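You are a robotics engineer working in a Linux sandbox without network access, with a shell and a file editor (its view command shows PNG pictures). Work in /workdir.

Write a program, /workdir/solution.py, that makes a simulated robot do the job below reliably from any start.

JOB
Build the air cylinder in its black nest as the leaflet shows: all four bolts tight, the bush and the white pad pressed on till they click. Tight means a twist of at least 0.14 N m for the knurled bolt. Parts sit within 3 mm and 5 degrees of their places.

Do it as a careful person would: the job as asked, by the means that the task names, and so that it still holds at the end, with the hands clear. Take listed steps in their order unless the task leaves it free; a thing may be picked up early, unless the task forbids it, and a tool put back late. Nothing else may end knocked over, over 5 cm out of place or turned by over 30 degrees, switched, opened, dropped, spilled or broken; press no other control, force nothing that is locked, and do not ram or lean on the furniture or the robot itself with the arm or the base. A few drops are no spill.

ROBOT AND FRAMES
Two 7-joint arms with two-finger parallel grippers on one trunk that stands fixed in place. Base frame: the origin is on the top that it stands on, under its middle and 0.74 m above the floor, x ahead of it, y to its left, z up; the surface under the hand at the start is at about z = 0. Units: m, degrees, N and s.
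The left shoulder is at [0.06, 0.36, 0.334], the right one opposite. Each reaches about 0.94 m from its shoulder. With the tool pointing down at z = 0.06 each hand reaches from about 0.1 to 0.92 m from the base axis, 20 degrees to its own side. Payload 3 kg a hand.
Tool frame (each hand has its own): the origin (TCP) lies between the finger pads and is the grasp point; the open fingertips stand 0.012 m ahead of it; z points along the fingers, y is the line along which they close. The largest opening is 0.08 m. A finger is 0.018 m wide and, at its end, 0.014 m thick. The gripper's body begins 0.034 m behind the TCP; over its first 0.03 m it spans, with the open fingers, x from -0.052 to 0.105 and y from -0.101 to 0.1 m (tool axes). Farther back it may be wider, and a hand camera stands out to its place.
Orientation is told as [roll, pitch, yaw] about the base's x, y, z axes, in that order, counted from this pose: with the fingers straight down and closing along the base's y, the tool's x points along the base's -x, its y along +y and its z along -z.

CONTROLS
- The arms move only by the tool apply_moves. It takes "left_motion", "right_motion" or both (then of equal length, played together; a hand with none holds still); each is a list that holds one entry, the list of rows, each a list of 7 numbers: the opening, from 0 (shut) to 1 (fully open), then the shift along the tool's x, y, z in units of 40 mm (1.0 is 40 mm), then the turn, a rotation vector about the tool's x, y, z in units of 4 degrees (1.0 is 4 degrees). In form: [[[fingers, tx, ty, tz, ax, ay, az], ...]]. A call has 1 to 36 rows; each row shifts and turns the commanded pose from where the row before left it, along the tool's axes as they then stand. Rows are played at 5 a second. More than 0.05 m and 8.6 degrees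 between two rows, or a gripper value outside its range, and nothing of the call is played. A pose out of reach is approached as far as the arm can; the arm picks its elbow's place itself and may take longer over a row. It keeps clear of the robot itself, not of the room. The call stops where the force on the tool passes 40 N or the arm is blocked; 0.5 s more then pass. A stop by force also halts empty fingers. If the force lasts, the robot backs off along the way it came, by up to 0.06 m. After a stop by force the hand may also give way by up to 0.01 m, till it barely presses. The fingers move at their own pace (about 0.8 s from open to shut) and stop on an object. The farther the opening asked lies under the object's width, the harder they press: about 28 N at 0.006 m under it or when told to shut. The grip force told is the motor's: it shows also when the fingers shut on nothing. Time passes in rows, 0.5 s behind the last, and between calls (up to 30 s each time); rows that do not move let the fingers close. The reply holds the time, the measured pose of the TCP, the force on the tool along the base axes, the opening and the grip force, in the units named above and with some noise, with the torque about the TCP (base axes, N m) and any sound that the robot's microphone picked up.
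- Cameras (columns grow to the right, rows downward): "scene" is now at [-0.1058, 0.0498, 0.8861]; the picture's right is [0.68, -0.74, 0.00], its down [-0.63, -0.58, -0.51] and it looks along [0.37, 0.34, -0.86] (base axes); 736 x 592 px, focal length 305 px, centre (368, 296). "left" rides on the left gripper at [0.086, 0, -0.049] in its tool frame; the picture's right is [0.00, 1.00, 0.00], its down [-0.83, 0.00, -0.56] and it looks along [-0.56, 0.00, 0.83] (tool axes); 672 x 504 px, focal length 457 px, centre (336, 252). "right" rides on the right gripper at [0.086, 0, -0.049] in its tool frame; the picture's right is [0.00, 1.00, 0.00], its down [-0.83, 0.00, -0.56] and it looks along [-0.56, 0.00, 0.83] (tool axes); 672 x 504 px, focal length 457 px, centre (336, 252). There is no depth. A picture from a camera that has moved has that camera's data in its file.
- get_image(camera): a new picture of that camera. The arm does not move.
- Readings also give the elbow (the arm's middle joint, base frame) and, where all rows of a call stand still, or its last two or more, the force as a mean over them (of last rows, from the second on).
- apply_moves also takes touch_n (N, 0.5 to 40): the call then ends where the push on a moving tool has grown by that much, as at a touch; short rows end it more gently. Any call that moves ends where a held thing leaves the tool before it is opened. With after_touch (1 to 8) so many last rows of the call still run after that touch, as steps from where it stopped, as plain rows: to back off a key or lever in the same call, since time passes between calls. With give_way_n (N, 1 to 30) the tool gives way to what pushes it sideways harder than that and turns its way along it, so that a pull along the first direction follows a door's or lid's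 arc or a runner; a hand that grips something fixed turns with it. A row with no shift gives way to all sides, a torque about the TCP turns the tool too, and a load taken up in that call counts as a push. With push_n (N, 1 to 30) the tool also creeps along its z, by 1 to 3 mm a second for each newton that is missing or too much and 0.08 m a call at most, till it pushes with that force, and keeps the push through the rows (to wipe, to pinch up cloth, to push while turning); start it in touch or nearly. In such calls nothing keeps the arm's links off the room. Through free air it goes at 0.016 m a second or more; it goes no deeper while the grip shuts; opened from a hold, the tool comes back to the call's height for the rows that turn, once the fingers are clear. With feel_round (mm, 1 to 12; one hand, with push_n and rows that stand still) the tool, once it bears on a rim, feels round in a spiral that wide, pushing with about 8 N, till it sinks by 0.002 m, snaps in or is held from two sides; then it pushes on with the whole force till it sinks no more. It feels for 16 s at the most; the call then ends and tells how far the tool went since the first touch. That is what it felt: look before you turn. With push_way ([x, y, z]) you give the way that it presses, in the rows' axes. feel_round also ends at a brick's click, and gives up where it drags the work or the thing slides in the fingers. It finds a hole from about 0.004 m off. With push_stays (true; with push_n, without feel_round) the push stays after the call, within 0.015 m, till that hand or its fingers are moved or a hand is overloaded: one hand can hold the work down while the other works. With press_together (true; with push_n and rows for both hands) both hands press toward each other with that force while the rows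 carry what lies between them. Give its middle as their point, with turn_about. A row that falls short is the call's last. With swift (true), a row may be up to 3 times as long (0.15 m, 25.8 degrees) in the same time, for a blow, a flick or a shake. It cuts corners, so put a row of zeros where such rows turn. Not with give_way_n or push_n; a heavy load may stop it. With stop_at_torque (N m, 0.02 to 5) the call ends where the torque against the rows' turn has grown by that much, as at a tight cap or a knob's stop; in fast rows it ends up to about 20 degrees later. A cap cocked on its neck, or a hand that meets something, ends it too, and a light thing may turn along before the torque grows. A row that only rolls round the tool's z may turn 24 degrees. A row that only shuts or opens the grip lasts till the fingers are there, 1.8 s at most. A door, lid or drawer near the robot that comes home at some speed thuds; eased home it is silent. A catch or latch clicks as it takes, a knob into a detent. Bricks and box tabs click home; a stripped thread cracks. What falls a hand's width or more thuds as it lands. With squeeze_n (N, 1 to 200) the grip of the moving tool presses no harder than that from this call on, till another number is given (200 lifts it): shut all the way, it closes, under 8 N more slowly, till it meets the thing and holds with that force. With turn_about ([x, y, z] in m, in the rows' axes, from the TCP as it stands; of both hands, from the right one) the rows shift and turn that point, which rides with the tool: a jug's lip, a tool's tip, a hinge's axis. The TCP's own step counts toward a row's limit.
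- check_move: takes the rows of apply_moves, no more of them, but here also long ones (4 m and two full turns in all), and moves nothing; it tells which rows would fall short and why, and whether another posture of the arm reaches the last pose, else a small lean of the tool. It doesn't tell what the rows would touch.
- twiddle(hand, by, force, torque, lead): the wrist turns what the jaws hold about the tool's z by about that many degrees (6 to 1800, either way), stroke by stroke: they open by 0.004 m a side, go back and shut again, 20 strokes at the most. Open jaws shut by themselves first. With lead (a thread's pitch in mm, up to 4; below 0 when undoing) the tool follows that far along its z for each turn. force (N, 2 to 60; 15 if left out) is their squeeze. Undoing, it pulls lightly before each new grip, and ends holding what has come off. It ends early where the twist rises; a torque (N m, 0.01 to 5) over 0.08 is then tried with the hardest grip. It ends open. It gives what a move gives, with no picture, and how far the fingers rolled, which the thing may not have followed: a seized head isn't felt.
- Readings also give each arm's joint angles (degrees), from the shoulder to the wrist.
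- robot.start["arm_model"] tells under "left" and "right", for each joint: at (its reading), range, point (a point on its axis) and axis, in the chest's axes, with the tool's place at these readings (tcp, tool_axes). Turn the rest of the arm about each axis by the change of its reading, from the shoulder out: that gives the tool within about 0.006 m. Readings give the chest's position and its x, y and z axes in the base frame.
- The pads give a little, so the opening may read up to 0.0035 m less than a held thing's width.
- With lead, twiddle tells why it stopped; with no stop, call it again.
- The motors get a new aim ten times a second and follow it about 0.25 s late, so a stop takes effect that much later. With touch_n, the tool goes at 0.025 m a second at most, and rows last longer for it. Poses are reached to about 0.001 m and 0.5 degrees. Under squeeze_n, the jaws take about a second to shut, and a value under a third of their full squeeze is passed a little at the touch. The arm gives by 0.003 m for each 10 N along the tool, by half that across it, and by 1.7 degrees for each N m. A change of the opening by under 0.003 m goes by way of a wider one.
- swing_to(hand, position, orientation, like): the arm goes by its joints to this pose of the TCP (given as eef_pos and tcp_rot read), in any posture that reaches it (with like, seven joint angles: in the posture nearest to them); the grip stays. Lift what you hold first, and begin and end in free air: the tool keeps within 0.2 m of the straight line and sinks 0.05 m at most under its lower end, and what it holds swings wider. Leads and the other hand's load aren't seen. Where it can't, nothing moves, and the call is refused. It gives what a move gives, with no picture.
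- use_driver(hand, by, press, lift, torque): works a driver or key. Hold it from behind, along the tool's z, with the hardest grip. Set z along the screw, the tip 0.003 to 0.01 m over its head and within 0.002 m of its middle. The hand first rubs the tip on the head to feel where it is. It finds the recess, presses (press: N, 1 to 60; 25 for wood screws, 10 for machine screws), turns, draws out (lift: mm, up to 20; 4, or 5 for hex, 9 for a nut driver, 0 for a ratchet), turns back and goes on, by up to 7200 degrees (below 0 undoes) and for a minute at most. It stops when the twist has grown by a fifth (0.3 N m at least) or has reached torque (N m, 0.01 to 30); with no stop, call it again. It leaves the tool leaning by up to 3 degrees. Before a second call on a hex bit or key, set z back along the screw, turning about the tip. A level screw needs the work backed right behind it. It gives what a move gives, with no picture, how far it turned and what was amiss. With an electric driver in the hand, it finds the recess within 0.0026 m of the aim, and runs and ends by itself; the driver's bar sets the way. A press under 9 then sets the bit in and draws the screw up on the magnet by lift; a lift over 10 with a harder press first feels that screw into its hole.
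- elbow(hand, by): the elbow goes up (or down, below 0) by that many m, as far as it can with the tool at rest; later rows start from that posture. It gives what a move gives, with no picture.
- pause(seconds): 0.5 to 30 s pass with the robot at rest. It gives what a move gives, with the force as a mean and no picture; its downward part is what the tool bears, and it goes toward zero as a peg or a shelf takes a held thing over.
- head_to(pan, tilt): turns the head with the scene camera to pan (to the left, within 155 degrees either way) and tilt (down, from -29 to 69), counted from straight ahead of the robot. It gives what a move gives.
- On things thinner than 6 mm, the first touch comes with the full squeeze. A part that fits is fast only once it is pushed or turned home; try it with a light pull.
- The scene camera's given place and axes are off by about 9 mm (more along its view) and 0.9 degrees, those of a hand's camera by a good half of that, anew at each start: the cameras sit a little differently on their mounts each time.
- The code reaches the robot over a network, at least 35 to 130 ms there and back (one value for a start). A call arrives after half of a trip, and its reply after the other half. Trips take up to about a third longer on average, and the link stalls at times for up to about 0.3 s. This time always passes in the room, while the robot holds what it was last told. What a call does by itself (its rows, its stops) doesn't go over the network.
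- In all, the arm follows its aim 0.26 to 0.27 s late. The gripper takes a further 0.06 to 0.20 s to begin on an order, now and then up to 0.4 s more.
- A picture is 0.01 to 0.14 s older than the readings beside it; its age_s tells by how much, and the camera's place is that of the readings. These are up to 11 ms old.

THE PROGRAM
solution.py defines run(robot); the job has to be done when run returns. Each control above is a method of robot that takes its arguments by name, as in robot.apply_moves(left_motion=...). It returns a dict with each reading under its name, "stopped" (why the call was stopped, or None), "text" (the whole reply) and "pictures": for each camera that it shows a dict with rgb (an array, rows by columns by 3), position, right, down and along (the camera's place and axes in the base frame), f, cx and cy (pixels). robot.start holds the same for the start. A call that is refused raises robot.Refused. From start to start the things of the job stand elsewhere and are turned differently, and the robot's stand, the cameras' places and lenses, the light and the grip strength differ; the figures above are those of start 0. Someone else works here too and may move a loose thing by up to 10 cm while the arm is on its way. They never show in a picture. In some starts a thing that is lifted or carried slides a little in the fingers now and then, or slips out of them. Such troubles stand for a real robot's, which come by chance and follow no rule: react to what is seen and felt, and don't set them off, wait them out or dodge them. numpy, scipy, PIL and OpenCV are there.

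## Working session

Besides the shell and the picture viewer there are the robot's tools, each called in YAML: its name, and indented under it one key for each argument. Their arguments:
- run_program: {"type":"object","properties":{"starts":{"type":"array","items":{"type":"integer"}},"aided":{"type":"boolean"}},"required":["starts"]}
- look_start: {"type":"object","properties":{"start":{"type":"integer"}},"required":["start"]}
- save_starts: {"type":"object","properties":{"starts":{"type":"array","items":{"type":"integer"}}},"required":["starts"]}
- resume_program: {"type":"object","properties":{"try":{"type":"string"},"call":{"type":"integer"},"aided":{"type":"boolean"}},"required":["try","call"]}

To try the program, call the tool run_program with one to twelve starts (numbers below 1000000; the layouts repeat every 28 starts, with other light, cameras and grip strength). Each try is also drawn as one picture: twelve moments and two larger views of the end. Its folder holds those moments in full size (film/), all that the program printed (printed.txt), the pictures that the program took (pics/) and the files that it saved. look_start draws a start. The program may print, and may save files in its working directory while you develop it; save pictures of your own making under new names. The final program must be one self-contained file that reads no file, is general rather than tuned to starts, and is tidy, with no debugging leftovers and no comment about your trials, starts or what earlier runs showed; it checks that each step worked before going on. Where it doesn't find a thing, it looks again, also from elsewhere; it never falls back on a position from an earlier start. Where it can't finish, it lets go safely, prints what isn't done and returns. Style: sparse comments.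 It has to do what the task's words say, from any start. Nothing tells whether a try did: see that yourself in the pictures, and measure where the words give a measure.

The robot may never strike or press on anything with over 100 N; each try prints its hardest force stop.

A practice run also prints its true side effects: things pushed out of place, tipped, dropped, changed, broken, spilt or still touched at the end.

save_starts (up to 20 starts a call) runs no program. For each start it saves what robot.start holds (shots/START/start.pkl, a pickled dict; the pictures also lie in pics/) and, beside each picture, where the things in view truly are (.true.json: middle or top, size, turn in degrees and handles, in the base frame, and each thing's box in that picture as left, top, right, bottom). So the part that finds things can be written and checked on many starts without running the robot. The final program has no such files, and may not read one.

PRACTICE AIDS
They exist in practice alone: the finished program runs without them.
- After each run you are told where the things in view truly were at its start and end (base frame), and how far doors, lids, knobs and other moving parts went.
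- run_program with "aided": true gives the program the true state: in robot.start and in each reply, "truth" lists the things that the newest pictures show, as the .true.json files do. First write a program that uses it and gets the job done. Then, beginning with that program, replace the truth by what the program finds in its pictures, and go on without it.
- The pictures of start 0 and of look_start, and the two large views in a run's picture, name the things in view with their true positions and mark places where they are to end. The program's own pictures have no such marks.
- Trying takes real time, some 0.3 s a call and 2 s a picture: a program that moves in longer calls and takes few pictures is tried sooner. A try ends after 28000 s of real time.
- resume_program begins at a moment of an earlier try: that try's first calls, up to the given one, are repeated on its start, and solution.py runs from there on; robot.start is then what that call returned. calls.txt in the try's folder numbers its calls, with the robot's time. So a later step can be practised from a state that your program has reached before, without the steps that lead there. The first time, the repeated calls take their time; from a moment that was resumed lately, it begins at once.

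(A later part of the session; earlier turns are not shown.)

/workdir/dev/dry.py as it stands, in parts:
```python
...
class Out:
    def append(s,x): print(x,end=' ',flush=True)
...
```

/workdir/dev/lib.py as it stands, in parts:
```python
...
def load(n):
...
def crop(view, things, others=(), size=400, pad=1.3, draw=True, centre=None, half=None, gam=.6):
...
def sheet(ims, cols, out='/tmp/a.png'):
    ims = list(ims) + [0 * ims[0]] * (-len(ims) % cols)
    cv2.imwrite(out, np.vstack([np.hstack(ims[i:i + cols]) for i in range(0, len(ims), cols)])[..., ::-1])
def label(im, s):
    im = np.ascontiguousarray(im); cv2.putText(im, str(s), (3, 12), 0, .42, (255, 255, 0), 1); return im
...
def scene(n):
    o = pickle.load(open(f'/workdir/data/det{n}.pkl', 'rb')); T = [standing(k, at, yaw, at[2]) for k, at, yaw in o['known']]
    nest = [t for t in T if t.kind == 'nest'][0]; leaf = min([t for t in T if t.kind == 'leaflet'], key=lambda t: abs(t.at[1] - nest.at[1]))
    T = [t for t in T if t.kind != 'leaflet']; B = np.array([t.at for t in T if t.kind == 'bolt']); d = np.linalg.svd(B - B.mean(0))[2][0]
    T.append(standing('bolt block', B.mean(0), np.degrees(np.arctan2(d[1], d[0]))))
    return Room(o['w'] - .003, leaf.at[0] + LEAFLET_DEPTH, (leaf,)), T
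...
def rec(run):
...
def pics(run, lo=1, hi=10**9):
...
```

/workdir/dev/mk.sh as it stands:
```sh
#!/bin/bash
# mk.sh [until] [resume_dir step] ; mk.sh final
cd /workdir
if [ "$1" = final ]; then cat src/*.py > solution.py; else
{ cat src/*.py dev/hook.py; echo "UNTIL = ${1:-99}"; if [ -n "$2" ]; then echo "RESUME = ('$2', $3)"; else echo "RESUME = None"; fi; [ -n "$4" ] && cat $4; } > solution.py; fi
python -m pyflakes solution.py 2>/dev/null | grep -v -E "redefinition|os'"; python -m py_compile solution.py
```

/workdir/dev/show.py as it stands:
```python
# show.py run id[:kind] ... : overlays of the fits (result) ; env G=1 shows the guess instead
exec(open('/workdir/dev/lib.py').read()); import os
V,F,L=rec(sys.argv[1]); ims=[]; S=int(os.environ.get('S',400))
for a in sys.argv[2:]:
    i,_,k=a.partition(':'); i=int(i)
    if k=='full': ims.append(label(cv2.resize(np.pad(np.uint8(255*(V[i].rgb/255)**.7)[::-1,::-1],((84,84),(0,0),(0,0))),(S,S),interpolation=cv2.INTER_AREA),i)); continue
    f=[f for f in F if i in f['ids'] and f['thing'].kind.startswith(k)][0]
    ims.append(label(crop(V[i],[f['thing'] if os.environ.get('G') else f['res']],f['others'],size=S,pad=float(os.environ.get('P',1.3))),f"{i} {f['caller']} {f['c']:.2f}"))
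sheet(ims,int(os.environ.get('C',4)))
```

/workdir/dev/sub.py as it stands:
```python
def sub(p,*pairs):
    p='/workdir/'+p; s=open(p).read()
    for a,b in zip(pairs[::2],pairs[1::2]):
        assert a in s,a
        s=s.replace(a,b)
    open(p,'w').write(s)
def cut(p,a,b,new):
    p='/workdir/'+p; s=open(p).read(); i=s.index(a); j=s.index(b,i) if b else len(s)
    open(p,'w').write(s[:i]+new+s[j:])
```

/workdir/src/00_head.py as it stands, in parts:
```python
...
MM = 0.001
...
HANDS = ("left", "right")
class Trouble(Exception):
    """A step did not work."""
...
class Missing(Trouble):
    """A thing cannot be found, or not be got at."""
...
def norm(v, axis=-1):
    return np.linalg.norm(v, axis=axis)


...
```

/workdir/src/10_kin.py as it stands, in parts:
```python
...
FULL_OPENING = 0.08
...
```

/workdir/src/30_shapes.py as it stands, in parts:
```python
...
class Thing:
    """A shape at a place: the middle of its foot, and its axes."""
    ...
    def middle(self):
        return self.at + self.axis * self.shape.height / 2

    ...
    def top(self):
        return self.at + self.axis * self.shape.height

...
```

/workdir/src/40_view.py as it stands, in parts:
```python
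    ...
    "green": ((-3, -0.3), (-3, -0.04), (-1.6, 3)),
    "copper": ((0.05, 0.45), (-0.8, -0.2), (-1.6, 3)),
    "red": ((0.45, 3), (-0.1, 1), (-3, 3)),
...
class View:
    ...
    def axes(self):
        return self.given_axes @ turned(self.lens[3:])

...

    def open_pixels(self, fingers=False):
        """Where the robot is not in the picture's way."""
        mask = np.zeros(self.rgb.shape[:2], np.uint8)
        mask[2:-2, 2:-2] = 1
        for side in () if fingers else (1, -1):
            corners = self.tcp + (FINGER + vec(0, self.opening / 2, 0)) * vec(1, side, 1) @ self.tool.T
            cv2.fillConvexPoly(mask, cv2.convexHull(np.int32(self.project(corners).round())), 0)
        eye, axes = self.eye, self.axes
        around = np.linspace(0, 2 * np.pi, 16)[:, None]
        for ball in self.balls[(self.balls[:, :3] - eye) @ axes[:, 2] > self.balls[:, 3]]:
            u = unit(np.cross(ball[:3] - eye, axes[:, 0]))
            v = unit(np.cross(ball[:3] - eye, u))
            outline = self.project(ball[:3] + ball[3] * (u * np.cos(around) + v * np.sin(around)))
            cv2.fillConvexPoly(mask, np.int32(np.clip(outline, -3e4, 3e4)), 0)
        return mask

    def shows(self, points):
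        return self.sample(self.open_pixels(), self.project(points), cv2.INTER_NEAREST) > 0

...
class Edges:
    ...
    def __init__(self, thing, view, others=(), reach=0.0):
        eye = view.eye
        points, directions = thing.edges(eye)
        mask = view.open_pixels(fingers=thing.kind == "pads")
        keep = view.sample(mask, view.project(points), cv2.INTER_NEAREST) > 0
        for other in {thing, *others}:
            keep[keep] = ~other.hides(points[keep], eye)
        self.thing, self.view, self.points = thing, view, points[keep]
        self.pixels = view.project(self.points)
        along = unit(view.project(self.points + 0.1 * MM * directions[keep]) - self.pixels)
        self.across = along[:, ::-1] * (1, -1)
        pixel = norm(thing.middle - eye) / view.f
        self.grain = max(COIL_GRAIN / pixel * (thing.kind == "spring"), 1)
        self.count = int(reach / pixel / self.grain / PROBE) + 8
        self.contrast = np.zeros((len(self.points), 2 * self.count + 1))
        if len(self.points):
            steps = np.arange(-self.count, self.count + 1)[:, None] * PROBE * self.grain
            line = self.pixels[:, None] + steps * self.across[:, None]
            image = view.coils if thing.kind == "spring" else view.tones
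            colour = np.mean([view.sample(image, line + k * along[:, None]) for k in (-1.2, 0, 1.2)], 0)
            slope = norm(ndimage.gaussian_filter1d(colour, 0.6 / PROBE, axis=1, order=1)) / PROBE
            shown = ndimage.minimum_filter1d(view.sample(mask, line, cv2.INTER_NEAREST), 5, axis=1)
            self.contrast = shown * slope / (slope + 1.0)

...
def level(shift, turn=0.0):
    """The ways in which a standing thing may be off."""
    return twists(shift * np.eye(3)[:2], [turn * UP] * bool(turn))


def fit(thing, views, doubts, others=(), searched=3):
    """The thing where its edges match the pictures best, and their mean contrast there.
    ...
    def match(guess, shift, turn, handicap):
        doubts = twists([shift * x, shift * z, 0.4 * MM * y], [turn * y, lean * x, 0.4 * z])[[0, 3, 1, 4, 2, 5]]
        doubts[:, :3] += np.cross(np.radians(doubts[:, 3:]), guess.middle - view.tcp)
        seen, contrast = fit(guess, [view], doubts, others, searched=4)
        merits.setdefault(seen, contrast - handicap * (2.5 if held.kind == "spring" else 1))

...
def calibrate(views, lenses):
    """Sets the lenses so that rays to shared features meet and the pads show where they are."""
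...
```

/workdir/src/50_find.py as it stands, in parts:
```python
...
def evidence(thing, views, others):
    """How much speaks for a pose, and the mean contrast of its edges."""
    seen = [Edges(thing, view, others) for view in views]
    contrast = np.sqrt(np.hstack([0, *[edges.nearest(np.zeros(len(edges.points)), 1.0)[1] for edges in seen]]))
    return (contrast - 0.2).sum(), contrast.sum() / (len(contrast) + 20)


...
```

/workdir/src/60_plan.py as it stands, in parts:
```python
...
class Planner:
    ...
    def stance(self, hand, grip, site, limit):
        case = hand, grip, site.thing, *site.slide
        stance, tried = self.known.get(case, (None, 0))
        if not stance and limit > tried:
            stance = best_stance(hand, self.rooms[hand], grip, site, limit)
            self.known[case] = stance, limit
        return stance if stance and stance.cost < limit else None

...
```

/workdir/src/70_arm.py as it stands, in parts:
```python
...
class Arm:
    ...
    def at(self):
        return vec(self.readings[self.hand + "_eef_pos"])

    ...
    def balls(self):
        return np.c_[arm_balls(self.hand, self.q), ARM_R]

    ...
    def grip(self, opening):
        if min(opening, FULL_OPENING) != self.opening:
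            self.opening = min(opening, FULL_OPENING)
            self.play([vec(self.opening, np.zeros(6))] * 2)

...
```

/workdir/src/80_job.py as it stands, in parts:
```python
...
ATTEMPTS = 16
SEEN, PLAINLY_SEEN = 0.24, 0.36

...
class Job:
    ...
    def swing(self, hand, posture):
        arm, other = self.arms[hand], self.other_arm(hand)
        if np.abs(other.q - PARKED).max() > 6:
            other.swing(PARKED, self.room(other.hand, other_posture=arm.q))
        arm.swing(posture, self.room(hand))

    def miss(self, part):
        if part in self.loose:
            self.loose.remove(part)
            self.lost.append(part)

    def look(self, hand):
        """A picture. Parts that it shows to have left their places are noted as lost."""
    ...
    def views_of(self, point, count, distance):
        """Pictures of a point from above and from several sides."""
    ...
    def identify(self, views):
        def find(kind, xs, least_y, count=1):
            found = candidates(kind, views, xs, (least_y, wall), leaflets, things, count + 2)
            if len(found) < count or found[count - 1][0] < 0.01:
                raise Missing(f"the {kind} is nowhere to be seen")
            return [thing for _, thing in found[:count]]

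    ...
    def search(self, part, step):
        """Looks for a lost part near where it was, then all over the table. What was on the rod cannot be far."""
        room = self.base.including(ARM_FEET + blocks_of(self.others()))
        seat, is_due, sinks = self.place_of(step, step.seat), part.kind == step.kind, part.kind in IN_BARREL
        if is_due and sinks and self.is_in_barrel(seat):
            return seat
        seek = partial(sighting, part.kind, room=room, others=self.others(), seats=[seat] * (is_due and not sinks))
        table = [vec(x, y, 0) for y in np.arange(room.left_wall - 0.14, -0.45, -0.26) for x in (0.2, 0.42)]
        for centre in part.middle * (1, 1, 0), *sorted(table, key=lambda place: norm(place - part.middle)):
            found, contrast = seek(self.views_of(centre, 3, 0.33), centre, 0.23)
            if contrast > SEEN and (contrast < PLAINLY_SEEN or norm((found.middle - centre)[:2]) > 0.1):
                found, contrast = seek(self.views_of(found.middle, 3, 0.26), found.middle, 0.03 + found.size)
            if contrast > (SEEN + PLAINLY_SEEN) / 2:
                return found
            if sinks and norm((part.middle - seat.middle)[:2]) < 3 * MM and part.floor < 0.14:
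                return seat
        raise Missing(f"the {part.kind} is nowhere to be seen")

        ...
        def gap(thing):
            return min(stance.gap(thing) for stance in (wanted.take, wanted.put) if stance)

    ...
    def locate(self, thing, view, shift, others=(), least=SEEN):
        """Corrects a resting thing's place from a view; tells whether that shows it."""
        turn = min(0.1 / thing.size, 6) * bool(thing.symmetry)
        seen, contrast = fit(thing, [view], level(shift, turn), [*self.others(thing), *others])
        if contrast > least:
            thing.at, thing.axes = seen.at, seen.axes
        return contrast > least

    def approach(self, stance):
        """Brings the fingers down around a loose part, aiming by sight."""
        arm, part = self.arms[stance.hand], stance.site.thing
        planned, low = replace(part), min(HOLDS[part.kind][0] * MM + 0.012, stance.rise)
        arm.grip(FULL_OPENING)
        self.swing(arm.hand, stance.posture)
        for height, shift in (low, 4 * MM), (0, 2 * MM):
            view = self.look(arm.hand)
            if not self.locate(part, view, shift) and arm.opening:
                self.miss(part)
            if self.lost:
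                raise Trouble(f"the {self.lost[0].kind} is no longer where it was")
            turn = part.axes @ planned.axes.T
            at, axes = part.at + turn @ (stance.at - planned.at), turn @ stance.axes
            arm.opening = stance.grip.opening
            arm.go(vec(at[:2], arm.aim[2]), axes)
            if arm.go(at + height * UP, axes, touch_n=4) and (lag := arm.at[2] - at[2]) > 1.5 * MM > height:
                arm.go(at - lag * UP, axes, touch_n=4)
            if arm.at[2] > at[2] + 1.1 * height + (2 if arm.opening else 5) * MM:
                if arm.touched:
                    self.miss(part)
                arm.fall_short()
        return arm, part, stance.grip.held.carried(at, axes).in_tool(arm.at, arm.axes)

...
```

```bash
cd /workdir && cat > /tmp/e.py <<'E'
exec(open('/workdir/dev/sub.py').read())
sub('src/40_view.py','''"copper": ((0.05, 0.45), (-0.8, -0.2), (-1.6, 3)),''','''"copper": [((0.11, 0.45), (-0.8, -0.15), (-1.6, 3)), ((-0.2, 0.2), (-0.45, -0.09), (0.2, 3))],''',
'''    def open_pixels(self, fingers=False):
        """Where the robot is not in the picture's way."""''','''    def open_pixels(self, depth=np.inf, fingers=False):
        """Where the robot is not in the way of what lies that far off."""''',
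'''        for ball in self.balls[(self.balls[:, :3] - eye) @ axes[:, 2] > self.balls[:, 3]]:''',
'''        offsets, radii = self.balls[:, :3] - eye, self.balls[:, 3]
        for ball in self.balls[(offsets @ axes[:, 2] > radii) & (norm(offsets) - radii < depth)]:''',
'''view.open_pixels(fingers=thing.kind == "pads")''','''view.open_pixels(norm(thing.middle - eye) + thing.size, fingers=thing.kind == "pads")''')
sub('src/80_job.py','leaflets, things, count + 2)','leaflets, things, count + 8)',
'''        arm.grip(FULL_OPENING)
        self.swing(arm.hand, stance.posture)
        if not self.locate(bolt, self.look(arm.hand), 1.5 * MM):
            raise Trouble(f"the {step.name} is not seen in its place")
''','''        arm.grip(FULL_OPENING)
        self.swing(arm.hand, stance.posture)
        if not self.locate(bolt, self.look(arm.hand), 1.5 * MM):
            if not any(self.locate(bolt, view, 1.5 * MM) for view in self.views_of(bolt.top, 2, 0.2)):
                raise Trouble(f"the {step.name} is not seen in its place")
            self.swing(arm.hand, stance.posture)
''',
'''            if not self.locate(part, view, shift) and arm.opening:
                self.miss(part)
''','''            if not self.locate(part, view, shift) and arm.opening:
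                self.miss(part)
                self.tries["sight"] += 1
                arm.shunned += [arm.goal] * (self.tries["sight"] > 1)
''')
E
python /tmp/e.py && dev/mk.sh final && cat > dev/ident.py <<'E'
# replay surveys: margins of the identification
exec(open('/workdir/dev/lib.py').read())
_c0=candidates; OUT=[]
def candidates(kind,*a):
    f=_c0(kind,*a); OUT.append((kind,f)); return f
class J(Job):
    def __init__(s): s.arms={}
    def room(s,*a): raise SystemExit
for run in sys.argv[1:]:
    V,lens=pics(run,1,125); V=V[:13]; n=int(run.split('start')[1])%28; T=scene(n)[1]; t0=time.time()
    calibrate(V,list(lens.values())); OUT.clear()
    try: J().identify(V)
    except (SystemExit,Missing) as e: s=str(e)
    for kind,f in OUT:
        m=4 if kind=='bolt' else 1; ref=[t for t in T if t.kind==kind] or scene(n)[0].leaflets
        err=max(min(norm(t.at-r.at) for r in ref) for _,t in f[:m]); ratio=f[m][0]/f[m-1][0] if len(f)>m else 0
        if err>.004 or ratio>.45 or f[m-1][0]<.05: s+=f' | {kind} err {err*1000:.0f} merit {f[m-1][0]:.3f} next {ratio:.2f} at {f[m][1].at[:2].round(2) if ratio else ""}'
    print(run,n,round(time.time()-t0),s,flush=True)
E
export OMP_NUM_THREADS=1; R=($(ls runs | grep -E "^(030|029)")); (timeout 570 python dev/ident.py ${R[@]:12:12} > /tmp/i1.txt 2>&1 & timeout 570 python dev/ident.py 027_start171 ${R[@]:0:12} > /tmp/i2.txt 2>&1; wait); cat /tmp/i1.txt /tmp/i2.txt
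```

```text
030_start252 0 18 
030_start253 1 17 
030_start254 2 16 
030_start255 3 17 
030_start256 4 16  | leaflet err 9 merit 0.097 next 0.05 at [0.5  0.07]
030_start257 5 17  | bolt err 1 merit 0.027 next 0.41 at [ 0.23 -0.08]
030_start258 6 15 
030_start259 7 16 
030_start260 8 16  | leaflet err 10 merit 0.113 next 0.07 at [ 0.49 -0.03]
030_start261 9 16 
030_start262 10 17 
030_start263 11 15 
027_start171 3 19 
029_start224 0 16 
029_start225 1 16  | bolt err 0 merit 0.047 next 0.27 at [ 0.54 -0.06]
029_start226 2 16 
029_start228 4 17  | leaflet err 8 merit 0.100 next 0.06 at [0.5 0.1] | rear head err 1 merit 0.049 next 0.01 at [0.32 0.7 ]
029_start230 6 16  | leaflet err 10 merit 0.134 next 0.07 at [0.49 0.09]
029_start239 15 16 
029_start241 17 16 
029_start242 18 16 
029_start244 20 16  | leaflet err 8 merit 0.107 next 0.05 at [0.5  0.19]
029_start245 21 17 
029_start246 22 16  | bolt err 1 merit 0.047 next 0.32 at [ 0.53 -0.06]
029_start249 25 15 
```

```bash
cd /workdir && cat > /tmp/t1.py <<'E'
import sys
sys.argv=['',sys.argv[1]]
exec(open('/workdir/dev/ident.py').read())
np.set_printoptions(precision=0)
for kind,f in OUT:
    if kind in('bolt','rear head'):
        for m,t in f[:6 if kind=='bolt' else 2]: c=fit(t,V,level(MM))[1]; print(kind,round(m,3),t.at*1000,round(c,2),round(m/c/c,2),round(t.yaw))
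        if kind=='bolt': b=f[3][1]
sheet([label(crop(v,[b],size=260,pad=1.2),v.id) for v in V if v.shows(b.top[None]).all()],5)
E
export OMP_NUM_THREADS=1; python /tmp/t1.py 029_start228 | grep rear;  python /tmp/t1.py 030_start257
```

```text
029_start228 4 16  | leaflet err 8 merit 0.100 next 0.06 at [0.5 0.1] | rear head err 1 merit 0.049 next 0.01 at [0.32 0.7 ]
rear head 0.049 [385. 644.   0.] 0.28 0.61 -157
rear head 0.0 [321. 699.   0.] 0.06 0.13 -136
030_start257 5 16  | bolt err 1 merit 0.027 next 0.41 at [ 0.23 -0.08]
rear head 0.115 [212. 289.   0.] 0.39 0.77 -99
bolt 0.07 [420.  40.   6.] 0.32 0.67 0
bolt 0.064 [432.  84.   6.] 0.32 0.64 0
bolt 0.059 [445. 127.   6.] 0.3 0.65 0
bolt 0.027 [459. 172.   6.] 0.3 0.3 0
bolt 0.011 [229. -84.   6.] 0.2 0.28 0
bolt 0.01 [245. -83.   6.] 0.19 0.26 0
```

View /tmp/a.png

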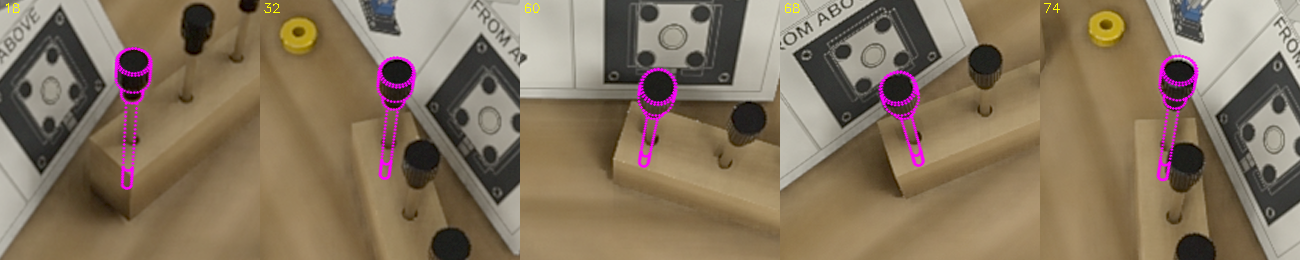

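```bash
cd /workdir && cat > /tmp/t5.py <<'E'
import re,glob,collections,numpy as np
D=collections.defaultdict(list)
for f in glob.glob('/workdir/runs/02[4-9]*/log.txt'):
    ctx=''
    for l in open(f):
        if l.startswith('>> '): ctx=l.split()[1]
        m=re.match(r'fit locate \[(\d+)\] ([a-z ]+) \[(.*?)\].* c ([\d.]+) TRUE \[(.*?)\]',l)
        if m:
            a=np.float64(m[3].split()); t=np.float64(m[5].split())
            if np.hypot(*(a-t)[:2])<(9 if m[2]=='rear head' else 2.5) and l.strip().endswith('tilt 0'): D[m[2],ctx].append((float(m[4]),f.split('/')[-2][1:].replace('start','')+':'+m[1]))
for k in sorted(D):
    v=sorted(D[k]); print(k,len(v),'med',v[len(v)//2][0],[x[0] for x in v[:4]],v[0][1])
E
python /tmp/t5.py
```

```text
('barrel', 'confirm') 38 med 0.52 [0.35, 0.38, 0.39, 0.41] 29_225:477
('barrel', 'put') 178 med 0.51 [0.0, 0.0, 0.0, 0.0] 24_166:284
('barrel', 'set_down') 2 med 0.54 [0.51, 0.54] 24_158:211
('barrel', 'take') 110 med 0.48 [0.28, 0.31, 0.31, 0.32] 29_239:237
('bolt', 'confirm') 118 med 0.48 [0.0, 0.0, 0.0, 0.33] 27_181:1062
('bolt', 'find_hole') 6 med 0.48 [0.4, 0.45, 0.46, 0.48] 29_225:793
('bolt', 'put') 24 med 0.48 [0.39, 0.4, 0.41, 0.41] 24_147:485
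('bolt', 'run_down') 90 med 0.52 [0.32, 0.39, 0.4, 0.4] 28_198:694
('bolt', 'set_down') 1 med 0.49 [0.49] 26_180:168
('bolt', 'take') 198 med 0.48 [0.34, 0.35, 0.35, 0.35] 27_192:542
('bolt', 'tighten') 176 med 0.52 [0.37, 0.37, 0.37, 0.38] 28_215:874
('bush', 'confirm') 30 med 0.48 [0.35, 0.35, 0.36, 0.38] 28_215:467
('bush', 'press') 2 med 0.42 [0.38, 0.42] 24_147:403
('bush', 'put') 3 med 0.45 [0.36, 0.45, 0.46] 24_153:504
('bush', 'rake') 7 med 0.45 [0.39, 0.4, 0.41, 0.45] 29_225:776
('bush', 'set_down') 2 med 0.6 [0.5, 0.6] 27_192:415
('bush', 'take') 89 med 0.46 [0.31, 0.31, 0.34, 0.34] 24_147:374
('cushion ring', 'confirm') 37 med 0.61 [0.42, 0.42, 0.44, 0.45] 27_192:156
('cushion ring', 'hook') 12 med 0.48 [0.45, 0.46, 0.46, 0.48] 24_148:135
('cushion ring', 'press') 6 med 0.58 [0.38, 0.48, 0.54, 0.58] 24_147:160
('cushion ring', 'rake') 40 med 0.5 [0.4, 0.4, 0.41, 0.42] 28_206:135
('cushion ring', 'set_down') 7 med 0.59 [0.4, 0.48, 0.54, 0.59] 29_241:221
('cushion ring', 'take') 120 med 0.51 [0.29, 0.33, 0.36, 0.38] 27_177:157
('front head', 'confirm') 32 med 0.56 [0.42, 0.42, 0.43, 0.46] 28_210:490
('front head', 'put') 412 med 0.48 [0.0, 0.0, 0.0, 0.0] 27_181:1048
('front head', 'set_down') 2 med 0.63 [0.53, 0.63] 24_145:357
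('front head', 'take') 91 med 0.54 [0.38, 0.38, 0.38, 0.39] 28_210:464
('magnet ring', 'confirm') 34 med 0.38 [0.3, 0.31, 0.31, 0.32] 27_181:754
('magnet ring', 'rake') 20 med 0.4 [0.29, 0.33, 0.33, 0.37] 27_181:654
('magnet ring', 'set_down') 5 med 0.51 [0.46, 0.46, 0.51, 0.54] 24_166:106
('magnet ring', 'take') 104 med 0.43 [0.26, 0.27, 0.28, 0.29] 29_246:348
('pad', 'confirm') 27 med 0.54 [0.21, 0.37, 0.42, 0.44] 27_180:836
('pad', 'press') 1 med 0.52 [0.52] 24_148:937
('pad', 'put') 4 med 0.5 [0.42, 0.44, 0.5, 0.57] 24_153:917
('pad', 'set_down') 2 med 0.56 [0.56, 0.56] 27_181:143
('pad', 'take') 77 med 0.51 [0.34, 0.37, 0.37, 0.39] 28_215:1054
('piston', 'confirm') 35 med 0.53 [0.35, 0.38, 0.39, 0.4] 28_215:209
('piston', 'put') 235 med 0.49 [0.0, 0.0, 0.0, 0.0] 24_147:990
('piston', 'set_down') 2 med 0.51 [0.42, 0.51] 24_145:327
('piston', 'take') 116 med 0.48 [0.28, 0.29, 0.31, 0.35] 24_166:268
('rear head', 'confirm') 44 med 0.49 [0.35, 0.36, 0.37, 0.38] 29_225:371
('rear head', 'put') 192 med 0.44 [0.2, 0.22, 0.27, 0.27] 24_149:239
('rear head', 'set_down') 4 med 0.53 [0.41, 0.53, 0.53, 0.55] 29_241:109
('rear head', 'take') 142 med 0.44 [0.3, 0.3, 0.33, 0.33] 29_225:81
('spring', 'confirm') 30 med 0.36 [0.27, 0.28, 0.3, 0.31] 29_241:660
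('spring', 'take') 84 med 0.43 [0.29, 0.29, 0.29, 0.29] 24_152:335
('wiper ring', 'confirm') 26 med 0.4 [0.31, 0.32, 0.34, 0.35] 27_179:747
('wiper ring', 'put') 5 med 0.34 [0.12, 0.32, 0.34, 0.38] 24_166:1247
('wiper ring', 'take') 76 med 0.42 [0.25, 0.25, 0.26, 0.27] 24_152:785
```

```bash
cd /workdir && cat > /tmp/t6.py <<'E'
exec(open('/workdir/dev/lib.py').read())
import os
runs=[f.split('/')[-2] for f in sorted(glob.glob('/workdir/runs/*/rec.pkl'))]; out=[]
for run in runs[int(sys.argv[1])::2]:
    if not os.path.exists(f'runs/{run}/state0.pkl') or not os.path.exists(f'runs/{run}/pics'): continue
    d=pickle.load(open(f'runs/{run}/state0.pkl','rb'))
    if 'lists' not in d: continue
    V,lens=pics(run,1,115); V=V[:13]
    if len(V)<10: continue
    for h in HANDS: lens[h][:]=d['arms'][h][0]
    T=[Thing(*t) for t in d['lists']['loose']]; allT=T+[Thing(*t) for t in d['lists']['fixtures']]+[Thing(*t) for t in d['built'].values()]
    for t in T:
        vs=sorted([v for v in V if v.shows(t.rims).all()],key=lambda v:norm(v.eye-t.middle))[:3]
        if vs: out.append((t.kind,round(float(evidence(t,vs,[o for o in allT if o is not t])[1]),2),run))
pickle.dump(out,open(f'/tmp/ev{sys.argv[1]}.pkl','wb'))
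E
export OMP_NUM_THREADS=1; (python /tmp/t6.py 0 & python /tmp/t6.py 1; wait); python - <<'E'
import pickle
O=sum([pickle.load(open(f'/tmp/ev{k}.pkl','rb')) for k in (0,1)],[])
for k in sorted({o[0] for o in O}):
    v=sorted(o[1:] for o in O if o[0]==k); print(k,len(v),'med',v[len(v)//2][0],[x[0] for x in v[:8]],v[0][1],v[1][1])
E
python dev/show.py 024_start152 785 2>&1 | tail -3; cp /tmp/a.png /tmp/b.png; python dev/show.py 029_start246 348 | tail -3; python -c "
import cv2,numpy as np
a,b=cv2.imread('/tmp/a.png'),cv2.imread('/tmp/b.png'); cv2.imwrite('/tmp/a.png',np.hstack([a,b]))"
```

```text
barrel 66 med 0.47 [0.37, 0.38, 0.39, 0.39, 0.39, 0.39, 0.4, 0.4] 024_start147 024_start140
bolt 264 med 0.41 [0.33, 0.33, 0.33, 0.34, 0.34, 0.34, 0.34, 0.34] 026_start184 029_start239
bush 66 med 0.44 [0.13, 0.15, 0.33, 0.34, 0.34, 0.34, 0.35, 0.36] 027_start171 026_start171
cushion ring 66 med 0.46 [0.36, 0.36, 0.36, 0.36, 0.37, 0.38, 0.38, 0.39] 024_start140 027_start178
front head 66 med 0.49 [0.34, 0.35, 0.37, 0.4, 0.4, 0.41, 0.41, 0.42] 029_start246 029_start225
magnet ring 66 med 0.42 [0.29, 0.31, 0.32, 0.32, 0.34, 0.34, 0.34, 0.34] 028_start222 028_start206
pad 66 med 0.44 [0.31, 0.36, 0.37, 0.37, 0.38, 0.38, 0.38, 0.39] 029_start225 018_start121
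piston 66 med 0.46 [0.37, 0.37, 0.37, 0.39, 0.39, 0.39, 0.39, 0.4] 024_start147 026_start184
rear head 66 med 0.36 [0.1, 0.12, 0.14, 0.17, 0.17, 0.21, 0.22, 0.22] 029_start228 028_start208
spring 66 med 0.45 [0.38, 0.39, 0.39, 0.39, 0.4, 0.4, 0.4, 0.41] 026_start175 024_start140
wiper ring 66 med 0.42 [0.33, 0.34, 0.34, 0.35, 0.35, 0.36, 0.37, 0.39] 024_start147 026_start184
```

View /tmp/a.png

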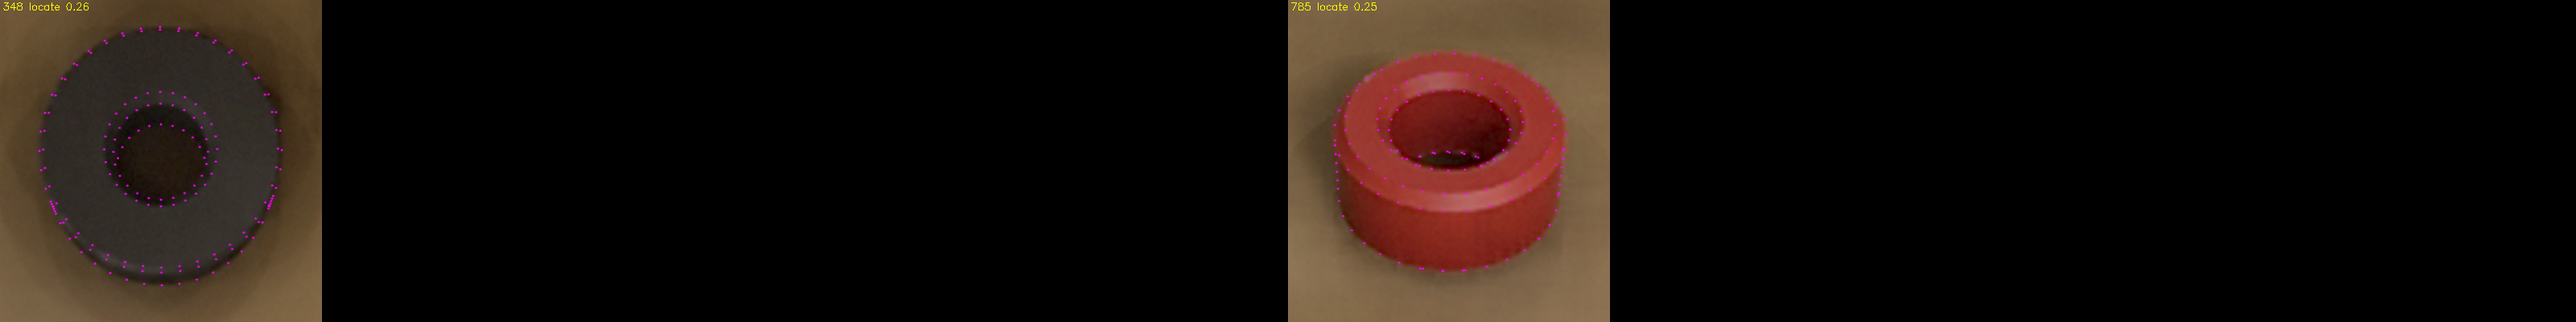

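```bash
cd /workdir && cat > /tmp/t5.py <<'E'
import re,glob,collections,numpy as np
for f in sorted(glob.glob('/workdir/runs/02[4-9]*/log.txt')):
    ctx=''
    for l in open(f):
        if l.startswith('>> '): ctx=l.split()[1]; n=0
        m=re.match(r'fit locate \[(\d+)\] ([a-z ]+) \[(.*?)\].*lean \[(.*?)\].* c ([\d.]+) TRUE \[(.*?)\].*tilt (\d+)',l)
        if m and ctx=='take':
            n+=1; a=np.float64(m[3].split()); t=np.float64(m[6].split()); lean=np.hypot(*np.float64(m[4].split()))
            if .12<float(m[5])<.27: print(f.split('/')[-2],m[1],n,m[2],m[5],'off',np.hypot(*(a-t)[:2]).round(),'lean',lean.round(),'true tilt',m[7])
E
python /tmp/t5.py
```

```text
024_start140 85 2 rear head 0.23 off 9.0 lean 0.0 true tilt 0
024_start152 785 2 wiper ring 0.25 off 1.0 lean 0.0 true tilt 0
027_start177 841 2 wiper ring 0.25 off 0.0 lean 0.0 true tilt 0
027_start180 776 2 wiper ring 0.26 off 1.0 lean 0.0 true tilt 0
027_start181 315 1 rear head 0.13 off 12.0 lean 57.0 true tilt 90
027_start181 351 1 rear head 0.13 off 12.0 lean 57.0 true tilt 90
029_start225 144 1 rear head 0.24 off 7.0 lean 0.0 true tilt 180
029_start225 148 2 rear head 0.25 off 8.0 lean 0.0 true tilt 180
029_start241 406 1 piston 0.13 off 11.0 lean 11.0 true tilt 18
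029_start241 448 1 piston 0.15 off 13.0 lean 11.0 true tilt 18
029_start241 817 1 bolt 0.24 off 4.0 lean 0.0 true tilt 2
029_start246 348 2 magnet ring 0.26 off 1.0 lean 0.0 true tilt 0
```

```bash
cd /workdir && cat > /tmp/e.py <<'E'
exec(open('/workdir/dev/sub.py').read())
sub('src/80_job.py','SEEN, PLAINLY_SEEN = 0.24, 0.36','FAINTLY_SEEN, SEEN, PLAINLY_SEEN = 0.18, 0.24, 0.36',
'for height, shift in (low, 4 * MM), (0, 2 * MM):','for height, shift, least in (low, 4 * MM, SEEN), (0, 2 * MM, FAINTLY_SEEN):',
'if not self.locate(part, view, shift) and arm.opening:','if not self.locate(part, view, shift, least=least) and arm.opening:',
'''        for centre in part.middle * (1, 1, 0), *sorted(table''','''        likeliest, most = None, SEEN
        for centre in part.middle * (1, 1, 0), *sorted(table''',
'''                return seat
        raise Missing(f"the {part.kind} is nowhere to be seen")
''','''                return seat
            if contrast > most and room.gap(found.middle[None], 0) > 0:
                likeliest, most = found, contrast
        if not likeliest:
            raise Missing(f"the {part.kind} is nowhere to be seen")
        return likeliest
''')
E
python /tmp/e.py && dev/mk.sh 99 && awk 'length>120' src/*.py; export OMP_NUM_THREADS=1; R=($(ls runs | grep -E "^(028|027|024|015|014)")); nohup nice -n 19 python dev/ident.py ${R[@]} > /tmp/i3.txt 2>&1 &
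```

```text
(no output)
```

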